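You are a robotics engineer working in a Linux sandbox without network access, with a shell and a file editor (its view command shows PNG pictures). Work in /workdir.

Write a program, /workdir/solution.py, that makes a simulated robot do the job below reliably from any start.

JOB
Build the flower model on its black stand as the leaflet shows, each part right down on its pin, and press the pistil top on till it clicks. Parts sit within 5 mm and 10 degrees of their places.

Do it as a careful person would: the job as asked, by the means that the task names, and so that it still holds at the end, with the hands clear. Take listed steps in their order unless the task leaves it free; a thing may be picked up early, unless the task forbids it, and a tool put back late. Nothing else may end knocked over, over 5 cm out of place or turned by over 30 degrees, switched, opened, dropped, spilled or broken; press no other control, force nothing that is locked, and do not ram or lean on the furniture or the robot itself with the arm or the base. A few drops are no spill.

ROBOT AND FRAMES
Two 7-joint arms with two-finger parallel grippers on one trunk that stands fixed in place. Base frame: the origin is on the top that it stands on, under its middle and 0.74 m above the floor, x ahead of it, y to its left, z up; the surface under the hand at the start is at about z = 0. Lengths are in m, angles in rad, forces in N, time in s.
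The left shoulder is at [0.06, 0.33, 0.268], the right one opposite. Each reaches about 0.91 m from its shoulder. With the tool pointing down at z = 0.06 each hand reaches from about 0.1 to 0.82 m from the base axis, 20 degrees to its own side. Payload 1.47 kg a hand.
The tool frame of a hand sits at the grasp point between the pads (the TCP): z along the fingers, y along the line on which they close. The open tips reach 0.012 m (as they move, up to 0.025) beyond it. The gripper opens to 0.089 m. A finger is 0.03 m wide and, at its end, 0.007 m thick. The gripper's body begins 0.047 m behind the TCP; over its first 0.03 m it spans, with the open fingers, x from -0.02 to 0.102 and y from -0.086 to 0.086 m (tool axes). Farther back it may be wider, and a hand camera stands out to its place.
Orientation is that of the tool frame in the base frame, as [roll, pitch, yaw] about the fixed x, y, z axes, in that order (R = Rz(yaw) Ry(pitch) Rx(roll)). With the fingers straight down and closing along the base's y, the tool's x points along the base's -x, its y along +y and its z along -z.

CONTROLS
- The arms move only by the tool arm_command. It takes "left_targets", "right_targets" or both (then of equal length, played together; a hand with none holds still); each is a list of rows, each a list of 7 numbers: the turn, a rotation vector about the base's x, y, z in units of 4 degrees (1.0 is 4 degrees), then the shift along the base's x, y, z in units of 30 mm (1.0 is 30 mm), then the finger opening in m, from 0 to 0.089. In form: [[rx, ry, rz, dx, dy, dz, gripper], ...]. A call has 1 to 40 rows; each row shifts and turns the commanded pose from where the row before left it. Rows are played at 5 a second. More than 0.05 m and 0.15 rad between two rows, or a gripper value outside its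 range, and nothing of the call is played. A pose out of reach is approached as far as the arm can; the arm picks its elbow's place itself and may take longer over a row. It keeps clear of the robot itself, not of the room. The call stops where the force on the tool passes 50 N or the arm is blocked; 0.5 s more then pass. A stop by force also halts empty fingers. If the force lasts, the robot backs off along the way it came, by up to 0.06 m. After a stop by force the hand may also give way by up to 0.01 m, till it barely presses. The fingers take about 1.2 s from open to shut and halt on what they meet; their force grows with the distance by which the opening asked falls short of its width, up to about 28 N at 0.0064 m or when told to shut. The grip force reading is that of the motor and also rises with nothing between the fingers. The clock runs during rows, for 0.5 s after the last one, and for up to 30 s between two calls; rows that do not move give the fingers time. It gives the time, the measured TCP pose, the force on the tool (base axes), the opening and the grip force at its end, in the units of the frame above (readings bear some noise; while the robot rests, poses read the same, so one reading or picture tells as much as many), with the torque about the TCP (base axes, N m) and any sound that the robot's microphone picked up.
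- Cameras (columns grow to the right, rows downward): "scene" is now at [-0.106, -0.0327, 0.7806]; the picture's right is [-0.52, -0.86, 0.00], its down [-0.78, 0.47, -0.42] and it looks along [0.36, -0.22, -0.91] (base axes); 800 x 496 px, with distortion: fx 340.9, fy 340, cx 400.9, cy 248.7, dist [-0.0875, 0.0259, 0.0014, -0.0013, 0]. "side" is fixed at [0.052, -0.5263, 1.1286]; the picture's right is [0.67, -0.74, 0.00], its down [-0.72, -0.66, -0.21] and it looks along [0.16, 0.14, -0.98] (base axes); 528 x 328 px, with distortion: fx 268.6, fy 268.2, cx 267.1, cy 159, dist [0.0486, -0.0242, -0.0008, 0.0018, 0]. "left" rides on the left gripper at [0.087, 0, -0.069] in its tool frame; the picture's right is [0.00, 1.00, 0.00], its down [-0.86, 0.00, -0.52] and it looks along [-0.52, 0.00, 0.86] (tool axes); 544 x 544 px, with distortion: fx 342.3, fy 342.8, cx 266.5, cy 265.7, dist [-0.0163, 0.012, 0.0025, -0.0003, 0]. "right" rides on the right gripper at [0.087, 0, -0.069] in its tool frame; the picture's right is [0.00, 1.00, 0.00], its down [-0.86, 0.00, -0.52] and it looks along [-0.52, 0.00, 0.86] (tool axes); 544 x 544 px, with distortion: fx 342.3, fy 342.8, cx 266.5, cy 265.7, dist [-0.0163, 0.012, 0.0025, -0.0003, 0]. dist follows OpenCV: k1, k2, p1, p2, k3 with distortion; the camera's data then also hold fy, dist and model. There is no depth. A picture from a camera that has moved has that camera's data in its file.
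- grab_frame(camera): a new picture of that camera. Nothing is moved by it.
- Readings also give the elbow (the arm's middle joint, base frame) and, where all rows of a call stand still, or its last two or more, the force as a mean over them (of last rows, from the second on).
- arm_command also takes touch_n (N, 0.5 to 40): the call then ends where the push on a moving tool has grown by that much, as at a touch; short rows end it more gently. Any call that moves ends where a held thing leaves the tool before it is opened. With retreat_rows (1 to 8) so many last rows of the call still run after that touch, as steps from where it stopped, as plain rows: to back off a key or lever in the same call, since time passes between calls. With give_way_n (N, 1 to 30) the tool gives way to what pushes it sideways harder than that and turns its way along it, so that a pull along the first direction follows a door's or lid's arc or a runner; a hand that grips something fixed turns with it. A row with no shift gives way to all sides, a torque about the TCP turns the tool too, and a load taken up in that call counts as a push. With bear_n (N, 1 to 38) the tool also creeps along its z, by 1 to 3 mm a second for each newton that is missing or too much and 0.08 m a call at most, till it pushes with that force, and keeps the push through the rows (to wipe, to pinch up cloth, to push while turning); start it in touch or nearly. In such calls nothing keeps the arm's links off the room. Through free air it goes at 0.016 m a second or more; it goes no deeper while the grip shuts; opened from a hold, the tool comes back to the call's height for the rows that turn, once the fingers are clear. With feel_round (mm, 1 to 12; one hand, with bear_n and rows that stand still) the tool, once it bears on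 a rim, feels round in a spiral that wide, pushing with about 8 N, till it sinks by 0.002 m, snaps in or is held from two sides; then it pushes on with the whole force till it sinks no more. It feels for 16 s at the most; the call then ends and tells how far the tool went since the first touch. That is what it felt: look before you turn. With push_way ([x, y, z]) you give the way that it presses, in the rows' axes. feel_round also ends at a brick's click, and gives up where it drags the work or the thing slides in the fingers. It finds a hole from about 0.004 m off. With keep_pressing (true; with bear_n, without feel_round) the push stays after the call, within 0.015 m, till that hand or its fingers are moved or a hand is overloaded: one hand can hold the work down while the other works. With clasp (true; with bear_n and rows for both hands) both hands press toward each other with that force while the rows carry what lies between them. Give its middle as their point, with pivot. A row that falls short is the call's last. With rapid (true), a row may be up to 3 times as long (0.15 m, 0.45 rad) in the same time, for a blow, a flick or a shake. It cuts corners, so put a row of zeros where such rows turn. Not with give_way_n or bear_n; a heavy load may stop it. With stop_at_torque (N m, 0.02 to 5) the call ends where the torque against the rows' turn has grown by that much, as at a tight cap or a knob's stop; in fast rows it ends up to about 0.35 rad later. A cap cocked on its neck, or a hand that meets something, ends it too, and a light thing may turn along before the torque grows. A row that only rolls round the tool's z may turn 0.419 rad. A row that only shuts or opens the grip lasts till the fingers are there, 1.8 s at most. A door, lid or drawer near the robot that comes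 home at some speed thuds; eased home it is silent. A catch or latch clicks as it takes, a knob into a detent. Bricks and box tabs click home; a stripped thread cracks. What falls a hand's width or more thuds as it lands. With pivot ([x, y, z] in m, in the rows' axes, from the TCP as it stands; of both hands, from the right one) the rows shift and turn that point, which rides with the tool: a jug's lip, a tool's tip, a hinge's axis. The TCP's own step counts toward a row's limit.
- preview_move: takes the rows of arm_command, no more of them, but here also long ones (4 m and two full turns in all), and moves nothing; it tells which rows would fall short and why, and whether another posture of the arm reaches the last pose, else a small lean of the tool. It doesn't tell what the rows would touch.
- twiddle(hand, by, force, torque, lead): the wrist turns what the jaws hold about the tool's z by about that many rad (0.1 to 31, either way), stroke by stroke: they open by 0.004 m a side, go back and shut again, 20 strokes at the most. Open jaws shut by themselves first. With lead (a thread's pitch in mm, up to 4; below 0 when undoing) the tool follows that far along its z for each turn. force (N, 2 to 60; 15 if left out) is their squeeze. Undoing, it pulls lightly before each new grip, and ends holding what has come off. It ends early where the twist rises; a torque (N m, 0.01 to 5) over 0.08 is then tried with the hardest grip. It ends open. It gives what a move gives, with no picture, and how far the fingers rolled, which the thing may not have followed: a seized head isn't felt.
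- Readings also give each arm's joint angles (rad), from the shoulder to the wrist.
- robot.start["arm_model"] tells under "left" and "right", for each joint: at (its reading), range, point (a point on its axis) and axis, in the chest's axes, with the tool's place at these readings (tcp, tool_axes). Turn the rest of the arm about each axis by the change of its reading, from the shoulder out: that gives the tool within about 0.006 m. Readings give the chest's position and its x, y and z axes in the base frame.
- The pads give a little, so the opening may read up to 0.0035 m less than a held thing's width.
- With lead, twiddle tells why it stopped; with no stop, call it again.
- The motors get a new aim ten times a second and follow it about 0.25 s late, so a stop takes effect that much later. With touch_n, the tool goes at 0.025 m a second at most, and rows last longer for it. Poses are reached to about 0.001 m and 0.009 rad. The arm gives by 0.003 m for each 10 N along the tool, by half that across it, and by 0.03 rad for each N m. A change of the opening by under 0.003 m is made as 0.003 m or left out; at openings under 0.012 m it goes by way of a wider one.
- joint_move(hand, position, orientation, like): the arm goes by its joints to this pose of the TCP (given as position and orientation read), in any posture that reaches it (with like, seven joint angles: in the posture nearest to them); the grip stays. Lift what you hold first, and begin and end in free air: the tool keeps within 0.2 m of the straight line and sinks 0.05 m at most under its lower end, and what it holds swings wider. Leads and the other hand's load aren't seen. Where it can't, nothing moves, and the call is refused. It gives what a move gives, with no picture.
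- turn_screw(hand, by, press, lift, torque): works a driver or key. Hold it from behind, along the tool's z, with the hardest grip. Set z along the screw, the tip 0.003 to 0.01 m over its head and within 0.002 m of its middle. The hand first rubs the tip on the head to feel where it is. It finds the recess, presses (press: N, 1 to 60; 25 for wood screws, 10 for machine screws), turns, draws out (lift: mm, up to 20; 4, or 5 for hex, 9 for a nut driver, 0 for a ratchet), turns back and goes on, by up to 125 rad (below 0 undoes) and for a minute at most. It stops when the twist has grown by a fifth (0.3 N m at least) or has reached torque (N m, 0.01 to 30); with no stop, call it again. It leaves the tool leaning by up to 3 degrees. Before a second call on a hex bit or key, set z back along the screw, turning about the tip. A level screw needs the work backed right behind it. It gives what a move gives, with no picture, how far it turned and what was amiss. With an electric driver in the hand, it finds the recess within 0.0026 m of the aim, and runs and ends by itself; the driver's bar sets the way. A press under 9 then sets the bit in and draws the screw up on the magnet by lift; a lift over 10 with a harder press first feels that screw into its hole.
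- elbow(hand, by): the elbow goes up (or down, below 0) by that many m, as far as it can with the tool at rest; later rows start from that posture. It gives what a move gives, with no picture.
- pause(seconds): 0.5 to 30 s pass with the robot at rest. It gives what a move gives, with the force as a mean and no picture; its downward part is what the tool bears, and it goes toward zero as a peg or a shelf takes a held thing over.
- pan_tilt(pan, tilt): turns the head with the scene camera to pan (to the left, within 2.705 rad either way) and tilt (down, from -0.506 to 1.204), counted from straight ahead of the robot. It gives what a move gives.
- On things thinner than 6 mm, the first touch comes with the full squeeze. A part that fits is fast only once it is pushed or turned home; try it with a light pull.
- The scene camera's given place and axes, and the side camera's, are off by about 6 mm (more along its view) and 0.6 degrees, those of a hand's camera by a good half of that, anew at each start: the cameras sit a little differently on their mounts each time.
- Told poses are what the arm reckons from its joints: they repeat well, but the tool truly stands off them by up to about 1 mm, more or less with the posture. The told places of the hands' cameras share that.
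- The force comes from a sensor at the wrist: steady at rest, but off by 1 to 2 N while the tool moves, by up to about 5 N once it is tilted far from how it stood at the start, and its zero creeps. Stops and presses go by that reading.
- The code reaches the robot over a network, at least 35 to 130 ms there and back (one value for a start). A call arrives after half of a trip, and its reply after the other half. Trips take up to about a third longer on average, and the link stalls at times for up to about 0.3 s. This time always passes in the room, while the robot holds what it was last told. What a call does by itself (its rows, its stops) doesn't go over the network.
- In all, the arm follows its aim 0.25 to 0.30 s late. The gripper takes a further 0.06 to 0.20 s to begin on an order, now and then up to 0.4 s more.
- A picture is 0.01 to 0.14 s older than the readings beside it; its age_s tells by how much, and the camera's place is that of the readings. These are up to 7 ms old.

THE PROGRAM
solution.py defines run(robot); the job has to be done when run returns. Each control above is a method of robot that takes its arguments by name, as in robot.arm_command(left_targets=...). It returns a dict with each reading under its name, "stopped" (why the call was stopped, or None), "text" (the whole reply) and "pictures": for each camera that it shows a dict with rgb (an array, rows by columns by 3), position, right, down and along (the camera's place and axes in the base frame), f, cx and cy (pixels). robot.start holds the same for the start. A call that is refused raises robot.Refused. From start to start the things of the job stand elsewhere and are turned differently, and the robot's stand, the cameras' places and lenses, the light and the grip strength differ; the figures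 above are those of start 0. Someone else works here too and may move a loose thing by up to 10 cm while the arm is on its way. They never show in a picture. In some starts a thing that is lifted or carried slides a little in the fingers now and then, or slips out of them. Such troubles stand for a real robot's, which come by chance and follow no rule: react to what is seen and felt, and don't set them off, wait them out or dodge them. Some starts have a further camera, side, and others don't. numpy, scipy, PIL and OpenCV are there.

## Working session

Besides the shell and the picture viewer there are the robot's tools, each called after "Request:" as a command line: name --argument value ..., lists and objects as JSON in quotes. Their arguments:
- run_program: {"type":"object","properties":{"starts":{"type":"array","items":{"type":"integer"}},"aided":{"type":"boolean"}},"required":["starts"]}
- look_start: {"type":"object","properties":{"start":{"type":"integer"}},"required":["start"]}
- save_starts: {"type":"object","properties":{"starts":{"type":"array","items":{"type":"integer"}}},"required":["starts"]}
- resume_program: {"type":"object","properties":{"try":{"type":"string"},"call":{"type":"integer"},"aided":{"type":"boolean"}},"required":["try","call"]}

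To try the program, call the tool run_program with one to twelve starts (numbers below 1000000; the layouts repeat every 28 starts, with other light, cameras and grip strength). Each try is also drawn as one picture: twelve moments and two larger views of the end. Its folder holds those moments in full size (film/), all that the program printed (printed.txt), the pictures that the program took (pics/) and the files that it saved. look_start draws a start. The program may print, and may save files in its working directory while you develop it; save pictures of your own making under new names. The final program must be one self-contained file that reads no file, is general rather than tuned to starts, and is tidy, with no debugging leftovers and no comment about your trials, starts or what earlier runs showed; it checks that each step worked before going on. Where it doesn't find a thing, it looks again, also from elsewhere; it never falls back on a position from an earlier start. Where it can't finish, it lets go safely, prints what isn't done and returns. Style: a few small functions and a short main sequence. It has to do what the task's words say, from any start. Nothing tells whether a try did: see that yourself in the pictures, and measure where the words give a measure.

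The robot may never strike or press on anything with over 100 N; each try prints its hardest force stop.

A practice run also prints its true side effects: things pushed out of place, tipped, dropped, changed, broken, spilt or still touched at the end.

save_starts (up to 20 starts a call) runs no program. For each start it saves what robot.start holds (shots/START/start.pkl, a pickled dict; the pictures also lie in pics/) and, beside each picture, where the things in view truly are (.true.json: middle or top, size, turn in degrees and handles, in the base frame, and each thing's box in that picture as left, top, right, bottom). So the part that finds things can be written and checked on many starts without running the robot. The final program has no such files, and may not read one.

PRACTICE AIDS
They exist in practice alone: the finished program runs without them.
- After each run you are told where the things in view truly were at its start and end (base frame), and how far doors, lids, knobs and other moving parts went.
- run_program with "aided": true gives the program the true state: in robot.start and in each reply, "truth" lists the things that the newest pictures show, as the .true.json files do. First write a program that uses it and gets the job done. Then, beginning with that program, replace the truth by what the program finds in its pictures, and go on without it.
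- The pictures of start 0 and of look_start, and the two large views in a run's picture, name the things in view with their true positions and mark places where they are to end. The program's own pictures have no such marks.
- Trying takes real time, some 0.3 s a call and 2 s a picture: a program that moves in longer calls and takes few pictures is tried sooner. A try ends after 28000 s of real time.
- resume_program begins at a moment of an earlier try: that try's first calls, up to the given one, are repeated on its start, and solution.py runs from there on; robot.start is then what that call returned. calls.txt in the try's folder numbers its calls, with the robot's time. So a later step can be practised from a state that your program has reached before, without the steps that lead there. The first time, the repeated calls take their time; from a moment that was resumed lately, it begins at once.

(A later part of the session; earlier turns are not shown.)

```bash
cd /workdir && cat src/a_geometry.py src/b_shapes.py
```

```text
"""Builds the flower model on its stand.

The hand cameras are calibrated on the robot's own fingers. Stand and parts are found by fitting
their shapes to the pictures. Each part is taken with a grasp that also fits its place, set on its
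pin by sight and touch, pressed home and checked. Lengths are in m, the shape tables in mm.
"""
from itertools import islice

import cv2
import numpy as np
from scipy.interpolate import CubicSpline
from scipy.spatial import cKDTree
from scipy.spatial.transform import Rotation

MM = 1e-3
DEG = np.pi / 180
inv = np.linalg.inv


class Trouble(Exception):
    """A step did not work out."""


# ---------------------------------------------------------------- poses

def pose(R=None, p=(0, 0, 0)):
    T = np.eye(4)
    T[:3, 3] = p
    if R is not None:
        T[:3, :3] = R
    return T


def shift(x=0.0, y=0.0, z=0.0):
    return pose(p=(x, y, z))


def turn(axis, angle):
    return pose(Rotation.from_euler(axis, angle).as_matrix())


def twist(step):
    """The pose of a shift and a rotation vector."""
    return pose(Rotation.from_rotvec(step[3:6]).as_matrix(), step[:3])


def untwist(T):
    return np.r_[T[:3, 3], Rotation.from_matrix(T[:3, :3]).as_rotvec()]


def apply(T, points):
    """Points moved by a pose or by each of a stack of poses."""
    return np.asarray(points) @ np.swapaxes(T[..., :3, :3], -1, -2) + T[..., None, :3, 3]


def norm(v):
    return np.linalg.norm(v, axis=-1)


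def unit(v):
    return v / (norm(v)[..., None] + 1e-15)


def grid(*axes):
    return np.stack(np.meshgrid(*axes, indexing="ij"), -1).reshape(-1, len(axes))


def pointing_down(heading, lean=0.0):
    """Tool pointing down, its camera looking toward `heading`, the fingers leant that way."""
    return turn("z", heading) @ turn("y", np.pi - lean)


# ---------------------------------------------------------------- shapes

def loft(rings):
    """A closed solid (vertices, triangles) through rings of points given in mm."""
    rings = np.array(rings, float) * MM
    count, n = rings.shape[:2]
    a, i = np.arange((count - 1) * n), np.arange(n)
    b, j, top = a - a % n + (a + 1) % n, (i + 1) % n, (count - 1) * n
    return (np.vstack([*rings, rings[0].mean(0), rings[-1].mean(0)]),
            np.vstack([np.c_[a, b, b + n], np.c_[a, b + n, a + n], np.c_[j, i, np.full(n, count * n)],
                       np.c_[i + top, j + top, np.full(n, count * n + 1)]]))


def lathe(profile, n=20):
    a = np.arange(n) * 2 * np.pi / n
    return loft([np.c_[r * np.cos(a), r * np.sin(a), np.full(n, z)] for r, z in profile])


def block(*levels):
    """A stack of rectangles, each as x from, x to, y from, y to, z."""
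    return loft([[(x1, y1, z), (x0, y1, z), (x0, y0, z), (x1, y0, z)] for x0, x1, y0, y1, z in levels])


def box(length, width, height):
    return block(*[(-length / 2, length / 2, -width / 2, width / 2, z) for z in (0, height)])


def blade(rows, thickness=1.75):
    """A leaf-like sheet; rows hold x, z, half width and how far the rims curl up."""
    curve, along = CubicSpline(np.linspace(0, 1, len(rows)), rows), np.linspace(0, 1, 13)
    across = np.array([-1, -0.6, 0, 0.6, 1, 1, 0.6, 0, -0.6, -1])
    rings = []
    for (x, z, width, curl), slope in zip(curve(along), curve(along, 1)):
        lift = np.repeat([-0.5, 0.5], 5) * thickness + curl * across ** 2
        dx, dz = unit(slope[:2])
        rings.append(np.c_[x - dz * lift, max(width, 0.2) * across, z + dx * lift])
    return loft(rings)


def placed(T, solid):
    return apply(T, solid[0]), solid[1]


class Shape:
    """A mesh with its edges and with points spread over its surface."""

    def __init__(self, solids, spacing=0.002):
        self.solids, first = solids, np.cumsum([0] + [len(vertices) for vertices, _ in solids])
        self.vertices = np.vstack([vertices for vertices, _ in solids])
        self.faces = np.vstack([faces + offset for (_, faces), offset in zip(solids, first)])
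        self.triangles = corners = self.vertices[self.faces]
        normals = np.cross(corners[:, 1] - corners[:, 0], corners[:, 2] - corners[:, 0])
        self.normals, self.area = unit(normals), norm(normals).sum() / 2
        sides = np.sort(self.faces[:, [0, 1, 1, 2, 2, 0]].reshape(-1, 2), axis=1)
        order = np.lexsort(sides.T)
        self.edges, self.neighbours = sides[order[::2]], (order // 3).reshape(-1, 2)
        self.creases = self.normals[self.neighbours].prod(1).sum(1) < 0.6
        self.centre = (self.vertices.min(0) + self.vertices.max(0)) / 2
        self.radius = norm(self.vertices - self.centre).max()
        random, count = np.random.default_rng(0), int(6 * self.area / spacing ** 2)
        face = random.choice(len(corners), count, p=norm(normals) / (2 * self.area))
        points = (corners[face] * random.dirichlet([1, 1, 1], count)[..., None]).sum(1)
        self.samples, self.sample_normals = points[:400], self.normals[face[:400]]
        points = np.vstack([self.vertices, points])
        self.points = points[np.unique((points // spacing).astype(int), axis=0, return_index=True)[1]]


def tip_reach(opening):
    """How far the fingertips stand beyond the TCP."""
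    return np.sqrt(0.055 ** 2 - (opening / 2 - 0.009) ** 2) - 0.030


def gripper(opening):
    """The fingers, and what a hand's camera sees of the rest of the hand."""
    finger = [block((-14.6, 14.6, 0, 2.08, -38), (-14.6, 14.6, 0, 2.08, -2.85), (-12.8, 12.8, 0, 2.08, -1.05)),
              block((-15.9, 15.9, 2.08, 7, -41), (-15.9, 15.9, 2.08, 7, -2.3), (-13.6, 13.6, 2.08, 7, 0)),
              block((-7.7, 7.7, 7, 14.21, -45), (-7.7, 7.7, 7, 14, -11.15), (-3.1, 3.1, 7, 14, -6.55))]
    links = block((-16, 16, -2, 55, -75), (-16, 16, 1, 30, -38))
    sides = [turn("z", side) @ shift(0, opening / 2, tip_reach(opening)) for side in (0, np.pi)]
    return (Shape([placed(T, solid) for solid in finger for T in sides], 0.02),
            Shape([placed(T, links) for T in sides] + [block((-22, 30, -53, 53, -60), (-22, 30, -53, 53, -46))], 0.02))


def spokes(radius, height, angles):
    return [turn("z", angle * DEG) @ shift(radius * MM, 0, height * MM) for angle in angles]


def board(flat_pins, round_pins):
    return Shape([box(236, 251, 10)] + [placed(shift(x * MM, y * MM, BOARD_TOP), pin) for pin, spots in
                                        ((FLAT_PIN, flat_pins), (ROUND_PIN, round_pins)) for x, y in spots], 0.0025)


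BOARD_TOP = 0.010
LEAFLET = block((0, 150, -210, 210, 0), (0, 150, -210, 210, 6), (149, 150, -210, 210, 264))
FLAT_PIN = block((-4.4, 4.4, -1.45, 1.45, 0), (-4.4, 4.4, -1.45, 1.45, 13), (-3.2, 3.2, -0.6, 0.6, 16.5))
ROUND_PIN = lathe([(1.8, 0), (1.8, 10.2), (0.8, 12.7)], 8)
SEATS = {"leaf": spokes(88.2, 18.6, (128, 232)), "sepal": spokes(61.1, 71.3, range(36, 360, 72)),
         "cup": spokes(0, 78.8, [0]), "core": spokes(0, 81.8, [0]), "pistil": spokes(0, 93.2, [0]),
         "stamen": spokes(31, 78.8, range(36, 360, 72)), "petal": spokes(49, 78.8, range(0, 360, 72))}
SHAPES = {
    "stand": Shape([lathe([(100, 0), (100, 15.8), (97.2, 18.6)], 60), lathe([(8, 18.6), (8, 64.5)], 8),
                    lathe([(65, 64.3), (71.2, 68), (70.5, 71.3)], 60), lathe([(40.5, 71.3), (40.5, 78.8)], 40),
                    lathe([(2.35, 78.8), (2.35, 113.3), (1, 115.8)], 8)]
                   + [placed(T, box(20, 15, 7.5)) for T in spokes(47.5, 71.3, range(0, 360, 72))]
                   + [placed(T, FLAT_PIN) for T in SEATS["leaf"] + SEATS["sepal"] + SEATS["petal"]]
                   + [placed(T, ROUND_PIN) for T in SEATS["stamen"]], 0.0025),
    "left board": board([(x, y) for x in (-100, 15.5) for y in (-83.5, 0, 83.5)], []),
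    "right board": board([(47, y) for y in (-98.5, -49, 0, 49, 98.5)] + [(-90, -89)],
                         [(-10, y) for y in (-52, -13, 26, 65, 104)] + [(-71.5, 36)]),
    "column": Shape([lathe([(64, 0), (64, 12), (48, 14), (48, 260)], 16),
                     block((-105, -40, -20, 20, 15), (-105, -40, -20, 20, 70))], 0.004),
    "trunk": Shape([lathe([(51, 0), (51, 15), (36, 30), (36, 85)], 16), lathe([(20, 105), (20, 400)], 8),
                    block((-110, 76, -29, 29, 85), (-110, 76, -29, 29, 106))], 0.004),
    "leaflet": Shape([LEAFLET], 0.005),
    "spices": Shape([box(122, 172, 30), placed(shift(-0.102, 0.075), lathe([(10, 0), (10, 22)], 8)),
                     block((-84, 11, 128, 500, 0), (-84, 11, 128, 500, 70)),
                     placed(shift(0.208, 0.315), LEAFLET)]
                    + [placed(shift(x * MM, y * MM), lathe([(14, 30), (14, 107)], 10))
                       for x, y in ((-32, 58), (-32, 0), (-32, -58), (35, -58), (35, 0))], 0.004),
    "leaf": Shape([box(15.4, 12.3, 21.1), blade([
        (6.9, 20.4, 3.8, 0.4), (16.8, 26.0, 12.8, 0.7), (27.5, 30.5, 19.1, 1.7), (39.0, 33.7, 22.3, 2.4),
        (51.0, 35.1, 22.1, 2.5), (63.2, 34.3, 18.3, 1.8), (75.7, 31.3, 11.6, 1.1), (88.0, 26.5, 1.6, 0.6)])]),
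    "sepal": Shape([box(15.5, 12.3, 21.3), blade([
        (7.0, 20.5, 4.1, 0.7), (13.8, 25.0, 9.4, 1.0), (21.5, 28.0, 12.1, 2.0), (30.0, 29.1, 12.3, 2.9),
        (38.8, 28.1, 10.3, 3.1), (47.5, 25.4, 7.2, 2.4), (56.0, 21.6, 3.8, 1.2), (63.8, 17.5, 0.5, 0)])]),
    "petal": Shape([box(15.8, 12.5, 23.2), blade([
        (8.2, 21.7, 7.4, 1.1), (18.9, 26.2, 19.7, 1.3), (30.7, 31.4, 29.2, 1.4), (43.0, 37.0, 36.0, 1.3),
        (55.7, 42.5, 39.2, 1.2), (68.5, 47.4, 37.8, 1.3), (81.0, 50.6, 30.0, 1.9), (91.2, 51.6, 13.8, 2.9)])]),
    "cup": Shape([lathe([(14.9, 0), (16.5, 14.4), (13, 14.4), (13, 3)], 24)]),
    "core": Shape([lathe([(2.6, 12), (2.6, 0), (9, 0), (9.9, 2), (9.9, 22.2), (9, 24.2), (2.6, 24.2), (2.6, 12.1)])]),
    "pistil": Shape([lathe([(16.5, 0), (15.3, 5.5), (11.9, 13.5), (9.3, 15), (8.7, 18.5), (5.2, 23.3), (3.9, 31.3),
                            (3.6, 55.9), (9.1, 61.1), (9.5, 67.6), (6.9, 73.9)])]),
    "stamen": Shape([lathe([(5.8, 0), (5.9, 14), (3.1, 20.4), (2.7, 43), (6.2, 46.3), (6.9, 48.6), (7.4, 57.4),
                            (6.3, 62.2), (3, 64)], 16)])}
BLADED = ("leaf", "sepal", "petal")


class Thing:
    """Something of a known shape at a pose."""

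    def __init__(self, kind, T):
        self.kind, self.T, self.shape, self.worth = kind, T, SHAPES[kind], 0.0

    @property
    def centre(self):
        return apply(self.T, [self.shape.centre])[0]

    @property
    def points(self):
        return apply(self.T, self.shape.points)
```

```bash
cd /workdir && cat src/c_vision.py
```

```text
# ---------------------------------------------------------------- cameras

WIDE = 0.0888
MOUNT = shift(0.0867, 0, -0.0692) @ turn("y", -31.109 * DEG) @ turn("z", np.pi / 2)


def ramp(value, low, high):
    return np.clip((value - low) / (high - low), 0, 1)


def chroma(rgb):
    """Green over red and blue over green, as logarithms."""
    return np.diff(np.log(rgb.astype(np.float32) + 10), axis=-1)


def sample(image, pixels):
    """An image read between its pixels."""
    flat = np.resize(pixels.astype(np.float32), (pixels.size // 2048 + 1, 1024, 2))
    values = cv2.remap(image, flat, None, cv2.INTER_LINEAR, borderMode=cv2.BORDER_REPLICATE)
    return values.reshape(-1, *image.shape[2:])[:pixels.size // 2].reshape(pixels.shape[:-1] + image.shape[2:])


def hidden(points, triangles):
    """Which points lie behind one of the triangles; all in the camera's frame."""
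    triangles = triangles[(triangles[:, :, 2] > 0.005).all(1)]
    rays, corners = points[:, :2] / points[:, 2:], triangles[:, :, :2] / triangles[:, :, 2:]
    normals = np.cross(triangles[:, 1] - triangles[:, 0], triangles[:, 2] - triangles[:, 0])
    depth = (normals * triangles[:, 0]).sum(1)
    matter = (depth < -1e-16) & ((corners.max(1) > rays.min(0, initial=9))
                                 & (corners.min(1) < rays.max(0, initial=-9))).all(1)
    triangles, normals, depth = triangles[matter], normals[matter], depth[matter]
    walls = np.cross(triangles, np.roll(triangles, -1, 1)).astype(np.float32)
    i, j = np.nonzero((points.astype(np.float32) @ walls.transpose(1, 2, 0) < 0).all(0))
    behind = (1 - depth[j] / (points[i] * normals[j]).sum(1)) * points[i, 2] > 0.0006
    return np.bincount(i[behind], minlength=len(points)) > 0


class Camera:
    """A hand camera's own traits: its place on the tool and the colour in which it sees the table."""

    def __init__(self):
        self.mount, self.wood = MOUNT, np.array([-0.23, -0.43])

    def calibrate(self, views):
        """Finds both from pictures of the table that show the open fingers."""
        pixels = np.vstack([view.rgb[::4, ::4].reshape(-1, 3) for view in views])
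        tint = chroma(pixels[(pixels[:, 0] > 120) & (pixels[:, 0] < 250)])
        self.wood = np.median(tint[(tint[:, 0] < -0.05) & (tint[:, 1] < -0.22)], axis=0)
        self.mount = MOUNT
        light = np.clip(np.percentile([view.rgb[..., 0] for view in views], 70, axis=0), 60, 130)
        light = cv2.GaussianBlur(light.astype(np.float32), (0, 0), 1.5)
        points, _, normals = (each[::2] for each in views[0].finger_outline())
        steps = np.arange(-12, 13) * MM
        offsets = grid(steps, steps, 2 * steps)
        pixels = views[0].pixels(points - offsets[:, None])
        contrast = sample(light, pixels + 4 * normals) - sample(light, pixels - 4 * normals)
        self.mount = MOUNT @ pose(p=offsets[contrast.mean(1).argmax()])
        for reach in (6, 5, 4, 3, 2, 1.5, 1.5):
            rows = []
            for view in views:
                points, pixels, normals = view.finger_outline()
                gaps, weights = view.edges(pixels, normals, reach)
                weights *= sample(view.rgb, pixels + (3 + reach) * normals)[:, 0] > 110
                slope = view.slope(points, normals)
                rows.append(np.c_[-slope, -np.cross(points, slope), np.ones(len(gaps)), gaps, weights / len(views)])
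            prior = np.diag(0.2 / np.array([0.005] * 3 + [0.01] * 3 + [1]) ** 2)
            step = solve(np.vstack(rows), reach, prior, np.r_[untwist(inv(MOUNT) @ self.mount), 0])
            self.mount = self.mount @ twist(step)
        for view in views:
            view.prepare()


class View:
    """One picture of a hand camera."""

    def __init__(self, camera, picture, position, opening):
        self.camera, self.rgb, self.dist = camera, picture["rgb"], picture["dist"]
        self.focal, self.middle = np.array([picture["f"], picture["fy"]]), np.array([picture["cx"], picture["cy"]])
        axes = Rotation.from_matrix(np.transpose([picture[name] for name in ("right", "down", "along")]))
        self.tool = pose(axes.as_matrix() @ MOUNT[:3, :3].T, position)
        self.fingers, self.body = gripper(opening)
        rgb = self.rgb.astype(np.float32) + 12
        total = rgb.sum(2, keepdims=True)
        self.features = cv2.GaussianBlur(np.dstack([np.sqrt(total / 400), 4 * np.diff(rgb) / total]), (0, 0), 0.6)
        self.prepare()

    def prepare(self):
        """Rates each pixel's colour and marks the pixels that the hand doesn't cover."""
        rgb = cv2.GaussianBlur(self.rgb.astype(np.float32), (0, 0), 0.7)
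        a, b = np.moveaxis(chroma(rgb) - self.camera.wood.astype(np.float32), -1, 0)
        lean = a - b * float(self.camera.wood[0] / self.camera.wood[1])
        red, clipped = rgb[..., 0], ramp(rgb[..., 0], 240, 252)
        light = red / np.percentile(red[(np.abs(a) < 0.15) & (np.abs(b) < 0.15) | (red > 245)], 60)
        pink = ramp(-lean, 0.2, 0.5) * ramp(b, 0.1, 0.3)
        self.colours = {"green": ramp(lean, 0.08, 0.25) * ramp(a, 0.05, 0.15) * (1 - clipped), "pink": pink,
                        "yellow": ramp(-b, 0.25, 0.45) * ramp(a - 0.1 * clipped, 0.2, 0.1),
                        "pale": ramp(a + b, 0.1, 0.21) * ramp(a - b, 0.3, 0.2) * ramp(light, 0.45, 0.65),
                        "dark": ramp(light, 0.65, 0.45) * ramp(b, 0.1, 0.2),
                        "board": ramp(-a - b, 0.05, 0.25) * (1 - pink)}
        self.colours = {name: value.astype(np.float32) for name, value in self.colours.items()}
        self.hand = apply(inv(self.camera.mount), np.vstack([self.fingers.triangles, self.body.triangles]))
        self.free = np.ones(rgb.shape[:2], np.uint8)
        for corners in self.pixels(self.hand):
            cv2.fillConvexPoly(self.free, corners.round().astype(np.int32), 0)
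        self.free = cv2.erode(self.free, np.ones((5, 5), np.uint8), borderValue=0).astype(np.float32)

    @property
    def T(self):
        return self.tool @ self.camera.mount

    def pixels(self, points):
        """Where points of the camera's frame lie in the picture."""
        x, y = np.moveaxis(points[..., :2] / np.maximum(points[..., 2:], 0.005), -1, 0)
        k1, k2, p1, p2 = self.dist[:4]
        r = np.minimum(x * x + y * y, 2)
        k = 1 + k1 * r + k2 * r * r + 2 * p1 * y + 2 * p2 * x
        return np.stack([x * k + p2 * r, y * k + p1 * r], -1) * self.focal + self.middle

    def project(self, points):
        return self.pixels(apply(inv(self.T), points))

    def slope(self, points, normals):
        """How fast pixels move along their normals as the points move."""
        along = normals * self.focal / points[:, 2:]
        return np.c_[along, -(along * points[:, :2]).sum(1) / points[:, 2]]

    def outline(self, shape, T, cover=np.zeros((0, 3, 3)), creases=True):
        """Points on the visible edges of a shape (camera frame), their pixels and outward normals."""
        local = inv(self.T) @ T
        vertices = apply(local, shape.vertices)
        facing = ((shape.normals * (inv(local)[:3, 3] - shape.triangles[:, 0])).sum(1) > 0)[shape.neighbours]
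        drawn = (facing[:, 0] != facing[:, 1]) | (creases & shape.creases & facing[:, 0])
        drawn &= (vertices[shape.edges, 2] > 0.02).all(1)
        ends = vertices[shape.edges[drawn]]
        way = np.diff(self.pixels(ends), axis=1)[:, 0]
        length = np.r_[0, np.cumsum(np.minimum(norm(way), 600))]
        at = np.arange(1, length[-1], max(2.5, length[-1] / 600))
        k = np.searchsorted(length, at) - 1
        points = ends[k, 0] + ((at - length[k]) / np.diff(length)[k])[:, None] * (ends[k, 1] - ends[k, 0])
        pixels, normals = self.pixels(points), unit(way[k, ::-1] * (1, -1))
        outward = shape.normals[shape.neighbours[drawn][k]].sum(1) @ local[:3, :3].T
        normals *= np.where((self.slope(points, normals) * outward).sum(1) < 0, -1, 1)[:, None]
        seen = ((pixels > 4) & (pixels < np.array(self.rgb.shape[1::-1]) - 5)).all(1)
        beside = points + np.c_[0.3 * normals * points[:, 2:] / self.focal, np.zeros(len(k))]
        seen[seen] = ~hidden(beside[seen], np.vstack([vertices[shape.faces], cover]))
        return points[seen], pixels[seen], normals[seen]

    def finger_outline(self):
        points, pixels, normals = self.outline(self.fingers, self.tool, creases=False)
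        beside = points + np.c_[2 * normals * points[:, 2:] / self.focal, np.zeros(len(points))]
        outer = ~hidden(10 * beside, apply(inv(self.camera.mount), self.fingers.triangles))
        outer &= apply(self.camera.mount, points)[:, 2] > self.fingers.vertices[:, 2].max() - 0.036
        return points[outer], pixels[outer], normals[outer]

    def edges(self, pixels, normals, reach):
        """How far along each normal the likeliest edge lies, and how clear it is."""
        steps = np.arange(-reach - 1.5, reach + 1.6, 0.5)
        line = pixels[:, None] + normals[:, None] * steps[:, None]
        sideways = normals[:, None, ::-1] * (1, -1)
        profile = sample(self.features, np.array([line - sideways, line, line + sideways])).mean(0)
        strength, steps = norm(profile[:, 3:] - profile[:, :-3]) / 1.5, steps[1:-2] + 0.25
        peaks = (strength[:, 1:-1] >= strength[:, :-2]) & (strength[:, 1:-1] > strength[:, 2:])
        worth = peaks * np.sqrt(strength[:, 1:-1]) * np.exp(-0.5 * (steps[1:-1] / (0.8 * reach)) ** 2)
        k = worth.argmax(1) + 1
        before, best, after = (strength[np.arange(len(k)), k + d] for d in (-1, 0, 1))
        gaps = steps[k] + 0.25 * np.clip((before - after) / (before - 2 * best + after - 1e-9), -1, 1)
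        return gaps, np.minimum(best / 0.06, 1) ** 2 * peaks.any(1)


def solve(rows, reach, prior, offset):
    """A robust least-squares step; rows hold slopes, gap and weight."""
    slopes, gaps, weights = rows[:, :-2], rows[:, -2], rows[:, -1]
    step = np.zeros(slopes.shape[1])
    for _ in range(6):
        w = weights / (1 + ((gaps - slopes @ step) / max(0.4, reach / 4)) ** 2)
        step = np.linalg.solve(slopes.T @ (slopes * w[:, None]) + prior, slopes.T @ (w * gaps) - prior @ offset)
    return step


def best_views(views, point, count=5):
    """The views that show a point from nearest."""
    local = [apply(inv(view.T), [point]) for view in views]
    ring = grid([-0.02, 0, 0.02], [-0.02, 0, 0.02], [0])
    worth = [sample(view.free, view.pixels(p + ring)).mean() ** 2 / norm(p[0]) for view, p in zip(views, local)]
    return [views[i] for i in np.argsort(worth)[::-1][:count] if worth[i] > 0.4]


class Sight:
    """Some views together with what may hide a thing in them."""

    def __init__(self, views, others=()):
        self.views = views
        triangles = [apply(thing.T, thing.shape.triangles) for thing in others]
        self.covers = [np.vstack([view.hand] + [apply(inv(view.T), each) for each in triangles]) for view in views]

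    def rows(self, shape, T, reach):
        """How each edge point asks a shape to move about its centre."""
        rows = [np.zeros((0, 8))]
        for view, cover in zip(self.views, self.covers):
            points, pixels, normals = view.outline(shape, T, cover)
            slope = view.slope(points, normals) @ view.T[:3, :3].T
            lever = apply(view.T, points) - apply(T, [shape.centre])
            rows.append(np.c_[slope, np.cross(lever, slope), np.transpose(view.edges(pixels, normals, reach))])
        return np.vstack(rows)

    def fit(self, shape, T, reaches=(5, 3, 2, 1.5), spread=(0.01,) * 3 + (0.3,) * 3):
        """Fits a shape's edges to the pictures. `spread` is how far it may well stand off T."""
        prior, offset = np.diag(1 / np.square(spread)), np.zeros(6)
        for reach in reaches:
            step = solve(self.rows(shape, T, reach), reach, prior, offset)
            centre = pose(p=apply(T, [shape.centre])[0])
            T, offset = centre @ twist(step) @ inv(centre) @ T, offset + step
        return T

    def support(self, shape, T):
        """The share of a shape's visible edges that the pictures bear out."""
        rows = self.rows(shape, T, 2)
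        return (rows[:, -1] * np.exp(-(rows[:, -2] / 0.9) ** 2)).sum() / (len(rows) + 10)
```

```bash
cd /workdir && cat src/c_wsearch.py
```

```text
# ---------------------------------------------------------------- finding things

COLOURS = {"petal": "pink", "stamen": "yellow", "leaf": "green", "sepal": "green", "pistil": "green",
           "cup": "green", "core": "pale"}
USUAL_TILT = {"petal": 42, "stamen": 5, "leaf": 85, "sepal": 90, "pistil": 112, "cup": 25, "core": 100}
FLAT = (0.01, 0.01, 0.0005, 0.002, 0.002, 0.2)
LEVEL = (0.01, 0.01, 0.01, 0.001, 0.001, 0.3)
CELL = 0.004
TABLE = grid(np.arange(-0.06, 0.68, CELL), np.arange(-1.05, 0.8, CELL), [0]).reshape(185, -1, 3)


def colour_field(views, points, colours, known=()):
    """How well the pictures agree that points have one of the colours: from -1 (not) to 1."""
    total, count, points = np.zeros(points.shape[:-1]), 0.5, points.astype(np.float32)
    for view in views:
        rating = (2 * np.max([view.colours[name] for name in colours], axis=0) - 1) * view.free
        for thing in known:
            for solid in thing.shape.solids if "board" not in thing.kind else ():
                corners = apply(inv(view.T) @ thing.T, solid[0])
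                if corners[:, 2].min() > 0.02:
                    outline = cv2.convexHull(view.pixels(corners).round().astype(np.int32))
                    cv2.fillConvexPoly(rating, outline, 0)
                    cv2.polylines(rating, [outline], True, 0, 2)
        values = sample(np.dstack([rating, view.free]), view.project(points))
        total, count = total + values[..., 0], count + values[..., 1]
    return (total / count).astype(np.float32)


def circle(radius, x=0, y=0):
    a = np.arange(24) * np.pi / 12
    return np.c_[x + radius * np.cos(a), y + radius * np.sin(a)]


def rectangle(x0, x1, y0, y1):
    return np.array([(x0, y0), (x1, y0), (x1, y1), (x0, y1)])


def stand_out(image, outline, yaw=0.0, width=3):
    """How much an outline (mm), set on each cell of a top view, differs from what is around it."""
    cells = apply(turn("z", yaw), np.c_[outline, 0 * outline[:, 0]])[:, 1::-1] * MM / CELL
    half = int(np.abs(cells).max()) + width + 2
    inside = cv2.fillConvexPoly(np.zeros((2 * half + 1,) * 2, np.uint8), (16 * (cells + half)).astype(np.int32), 1, shift=4)
    brush = cv2.getStructuringElement(cv2.MORPH_ELLIPSE, (2 * width + 1,) * 2)
    inner, outer = inside - cv2.erode(inside, brush), cv2.dilate(inside, brush) - inside
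    return cv2.filter2D(image, -1, inner / inner.sum() - outer / outer.sum(), borderType=cv2.BORDER_CONSTANT)


def locate(views, marks, allowed, yaws=(0,), known=()):
    """Where on the table some marks (colours, height, outline) show best."""
    tops = [colour_field(views, TABLE + (0, 0, z * MM), colours, known) for colours, z, _ in marks]
    scores = np.array([sum(stand_out(top, mark[2], yaw * DEG) for top, mark in zip(tops, marks)) for yaw in yaws])
    k, i, j = np.unravel_index(np.where(allowed, scores, -9).argmax(), scores.shape)
    return pose(p=TABLE[i, j]) @ turn("z", yaws[k] * DEG)


def find_stand(views):
    shape = SHAPES["stand"]
    T = locate(views, [(["green"], 72, circle(71)), (["green", "dark"], 18, circle(100))], True)
    sight = Sight(best_views(views, T[:3, 3] + (0, 0, 0.07), 4))
    T = max((sight.fit(shape, T @ turn("z", yaw * DEG), (5, 3, 2), FLAT) for yaw in range(0, 72, 9)),
            key=lambda T: sight.support(shape, T))
    sight = Sight(best_views(views, T[:3, 3], 8), [Thing("stand", T @ shift(z=-0.002))])
    pins = Shape([placed(seat, FLAT_PIN) for seat in SEATS["leaf"]])
    T = max((T @ turn("z", yaw * DEG) for yaw in range(0, 360, 72)), key=lambda T: sight.support(pins, T))
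    return Thing("stand", Sight(sight.views).fit(shape, T, (2, 1.5), FLAT))


def find_furnishings(views, stand):
    """The things around the stand that must be left alone."""
    ahead, left = np.moveaxis(TABLE[..., :2] - stand.T[:2, 3], -1, 0)
    board = [(["board"], 10, rectangle(-119, 119, -126, 126))]
    spices = [(["green"], 85, circle(9, -32, 0)), (["yellow"], 85, circle(9, -32, -58)),
              (["dark"], 15, circle(9, -102, 75)), (["dark"], 105, circle(7, 35, 0))]
    found = []
    for kind, marks, allowed, yaws in (
            ("left board", board, (left > 0.2) & (left < 0.4), range(-16, 17, 2)),
            ("right board", board, (left < -0.2) & (left > -0.4), range(-16, 17, 2)),
            ("leaflet", [(["pale"], 8, rectangle(0, 200, -210, 210))], (ahead > 0.08) & (abs(left) < 0.2), range(-10, 11)),
            ("spices", spices, abs(left) > 0.3, [0])):
        T = locate(views, marks, allowed, yaws, [stand])
        if kind != "spices":
            T = Sight(best_views(views, T[:3, 3], 6), [stand]).fit(SHAPES[kind], T, (5, 3, 2), FLAT)
        found.append(Thing(kind, T))
    return found


def pale_samples(kind):
    """Which of a part's surface samples are cream and not of its main colour."""
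    x, _, z = SHAPES[kind].samples.T
    return {"petal": x < 0.042, "stamen": z < 0.044}.get(kind, x > 1)


def attitudes(kind):
    """Rotations that cover all ways in which a part may lie."""
    if kind in BLADED:
        tilts = [(k * 2.39996, np.arccos(1 - k / 54.5)) for k in range(110)]
    else:
        tilts = [(0, tilt * DEG) for tilt in ((0, 90) if kind == "core" else (0, 70, 80, 90, 98, 110, 180))]
    angles = [(*tilt, yaw * DEG) for tilt in tilts for yaw in range(0, 360, 15 if kind in BLADED or tilt[1] else 360)]
    return Rotation.from_euler("zyz", angles).as_matrix()


def likelihood(kind, R):
    return np.where(R[..., 2, 2] > np.cos(USUAL_TILT[kind] * DEG), 1, 0.8)


def guesses(kind, views, spot, known, count):
    """The resting poses near a spot that cover most of a part's colours in the pictures."""
    shape, pale, step, random = SHAPES[kind], pale_samples(kind), 0.0025, np.random.default_rng(0)
    anchor = shape.samples[~pale].mean(0)
    reach = norm(shape.vertices - anchor).max() + 0.022
    cells = grid(*np.array([np.arange(-reach, reach, step)] * 2) + spot[:2, None], np.arange(0, 0.1, step))
    size = np.r_[np.full(2, len(np.arange(-reach, reach, step))), 40]
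    strides = np.array([size[1] * size[2], size[2], 1])
    field = np.concatenate([colour_field(views, cells, [colour], known) for colour in [COLOURS[kind], "pale"][:1 + pale.any()]])
    looks = unit(np.array([view.T[:3, 3] for view in views]) - spot)

    def rate(R, places, samples, offsets=np.zeros((1, 3))):
        across = np.swapaxes(R, 1, 2)
        points = (shape.samples[:samples] - anchor) @ across + places[:, None] - cells[0]
        shown = np.maximum(shape.sample_normals[:samples] @ across @ looks.T, 0).mean(-1).astype(np.float32)
        index = np.clip((points / step).round().astype(int), 0, size - 1) @ strides + len(cells) * pale[:samples]
        return np.array([(field.take(index + jump, mode="clip") * shown).mean(1)
                         for jump in (offsets / step).round().astype(int) @ strides]) * likelihood(kind, R)

    def resting(R):
        return -((shape.vertices - anchor) @ R[:, 2].T).min(0)

    R = attitudes(kind)
    places = np.c_[np.tile(spot[:2], (len(R), 1)), resting(R)]
    offsets = grid(np.arange(-3, 4) * 0.005, np.arange(-3, 4) * 0.005, [0, BOARD_TOP])
    scores = rate(R, places, 80, offsets)
    places, scores = places + offsets[scores.argmax(0)], scores.max(0)
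    marks = ((shape.samples[:20] * (1 if kind in BLADED else (0, 0, 1))) - anchor) @ np.swapaxes(R, 1, 2) + places[:, None]
    found, least = [], max(0, 0.5 * scores.max())
    while len(found) < count and scores.max() > least:
        i = scores.argmax()
        scores[norm(marks - marks[i]).mean(1) < 0.2 * shape.radius] = -1
        best, place = R[i], places[i]
        for scale in (1, 0.7, 0.4):
            steps = random.normal(0, scale, (100, 6)) * (np.arange(100) > 0)[:, None]
            turns, moved = Rotation.from_rotvec(0.1 * steps[:, 3:]).as_matrix() @ best, place + 0.002 * steps[:, :3]
            moved[:, 2] = np.clip(moved[:, 2], resting(turns), resting(turns) + BOARD_TOP)
            k = rate(turns, moved, 250)[0].argmax()
            best, place = turns[k], moved[k]
        found.append(pose(best, place) @ pose(p=-anchor))
    return found


def rating(thing, sight):
    """How well a part's edges and colours agree with the pictures, from 0 to 1."""
    inside, outside = [0.0], [0.0]
    for view, cover in zip(sight.views, sight.covers):
        _, pixels, normals = view.outline(thing.shape, thing.T, cover, creases=False)
        colour = view.colours[COLOURS[thing.kind]] + pale_samples(thing.kind).any() * view.colours["pale"]
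        inside += list(sample(colour, pixels - 1.5 * normals))
        outside += list(sample(colour, pixels + 4 * normals))
    contrast = np.mean(inside) - np.mean(outside)
    return sight.support(thing.shape, thing.T) * (0.5 * ramp(contrast, 0, 0.15) + 0.5 * ramp(contrast, 0, 0.7))


def levelled(T):
    """The pose without its tilt, or with its axis level if it lies."""
    axis = T[:3, 2]
    aim = np.array([0, 0, np.sign(axis[2])]) if abs(axis[2]) > 0.7 else unit(axis * (1, 1, 0))
    return pose(Rotation.align_vectors(aim, axis)[0].as_matrix() @ T[:3, :3], T[:3, 3])


def refine(kind, sight, T):
    """A part fitted from a first guess, with its rating as `worth`."""
    shape = SHAPES[kind]
    fits = [(Thing(kind, sight.fit(shape, T)), 1)]
    if kind in ("cup", "core"):
        middle = pose(p=shape.centre)
        fits.append((Thing(kind, sight.fit(shape, levelled(T @ middle) @ inv(middle), spread=LEVEL)), 1.15))
    for thing, bonus in fits:
        lowest = thing.points[:, 2].min()
        thing.worth = (bonus * rating(thing, sight) * likelihood(kind, thing.T)
                       * ramp(lowest, -0.008, -0.002) * ramp(lowest, 0.03, 0.013))
    return max((thing for thing, _ in fits), key=lambda thing: thing.worth)


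def find_part(kind, views, spot, known, hints=()):
    """The best fit of a part that lies near a spot."""
    near = [thing for thing in known if norm(thing.centre - spot) < thing.shape.radius + 0.12]
    sight = Sight(best_views(views, spot), near)
    starts = list(hints) + (guesses(kind, sight.views, spot, near, 7) if sight.views else [])
    return max((refine(kind, sight, T) for T in starts), key=lambda thing: thing.worth, default=Thing(kind, pose(p=spot)))


def find_parts(views, known, wanted):
    """Finds as many as it can of the wanted parts (a list of kinds), the likeliest spots first."""
    found, spots = [], TABLE.reshape(-1, 3) + (0, 0, 0.02)
    for colour, heights, radius in (("pink", range(20, 62, 7), 27), ("yellow", (8, 18, 60, 66), 7),
                                    ("green", range(8, 45, 5), 14), ("pale", (14, 22, 32), 10)):
        kinds, offers = [kind for kind in wanted if COLOURS[kind] == colour], []
        if not kinds:
            continue
        tops = [colour_field(views, TABLE + (0, 0, z * MM), [colour], known + found) for z in heights]
        if radius > 10:
            lure = 1.5 * cv2.GaussianBlur(ramp(np.max(tops, axis=0), 0, 0.6), (0, 0), radius / 10).ravel()
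        else:
            lure = np.max([np.minimum(stand_out(top, circle(radius), width=1 + radius // 5), 1.5 * top + 0.7)
                           for top in tops], axis=0).ravel()
        for _ in range(len(kinds) + 10):
            sure = [thing for thing in offers if thing.worth > 0.35]
            if lure.max() < 0.3 or all([thing.kind for thing in sure].count(k) >= kinds.count(k) for k in kinds):
                break
            spot, lv = spots[lure.argmax()], lure.max()
            lure[norm(spots - spot) < 0.018] = 0
            t = time.time()
            res = [find_part(kind, views, spot, known + found + sure) for kind in sorted(set(kinds))]
            thing = max(res, key=lambda thing: thing.worth)
            if VERBOSE: print(colour, spot[:2], round(lv, 2), np.array([r.worth for r in res]), round(time.time() - t, 1))
            if thing.worth > 0.2:
                offers.append(thing)
            if thing.worth > 0.35:
                lure[cKDTree(thing.points[:, :2]).query(spots[:, :2], distance_upper_bound=0.01)[0] < 1] = 0
        for thing in sorted(offers, key=lambda thing: -thing.worth):
            if thing.kind in kinds and not any(overlap(thing, other) for other in found):
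                found.append(thing)
                kinds.remove(thing.kind)
    return found


def overlap(one, other):
    return (cKDTree(other.points).query(one.points, distance_upper_bound=0.004)[0] < 1).mean() > 0.25
```

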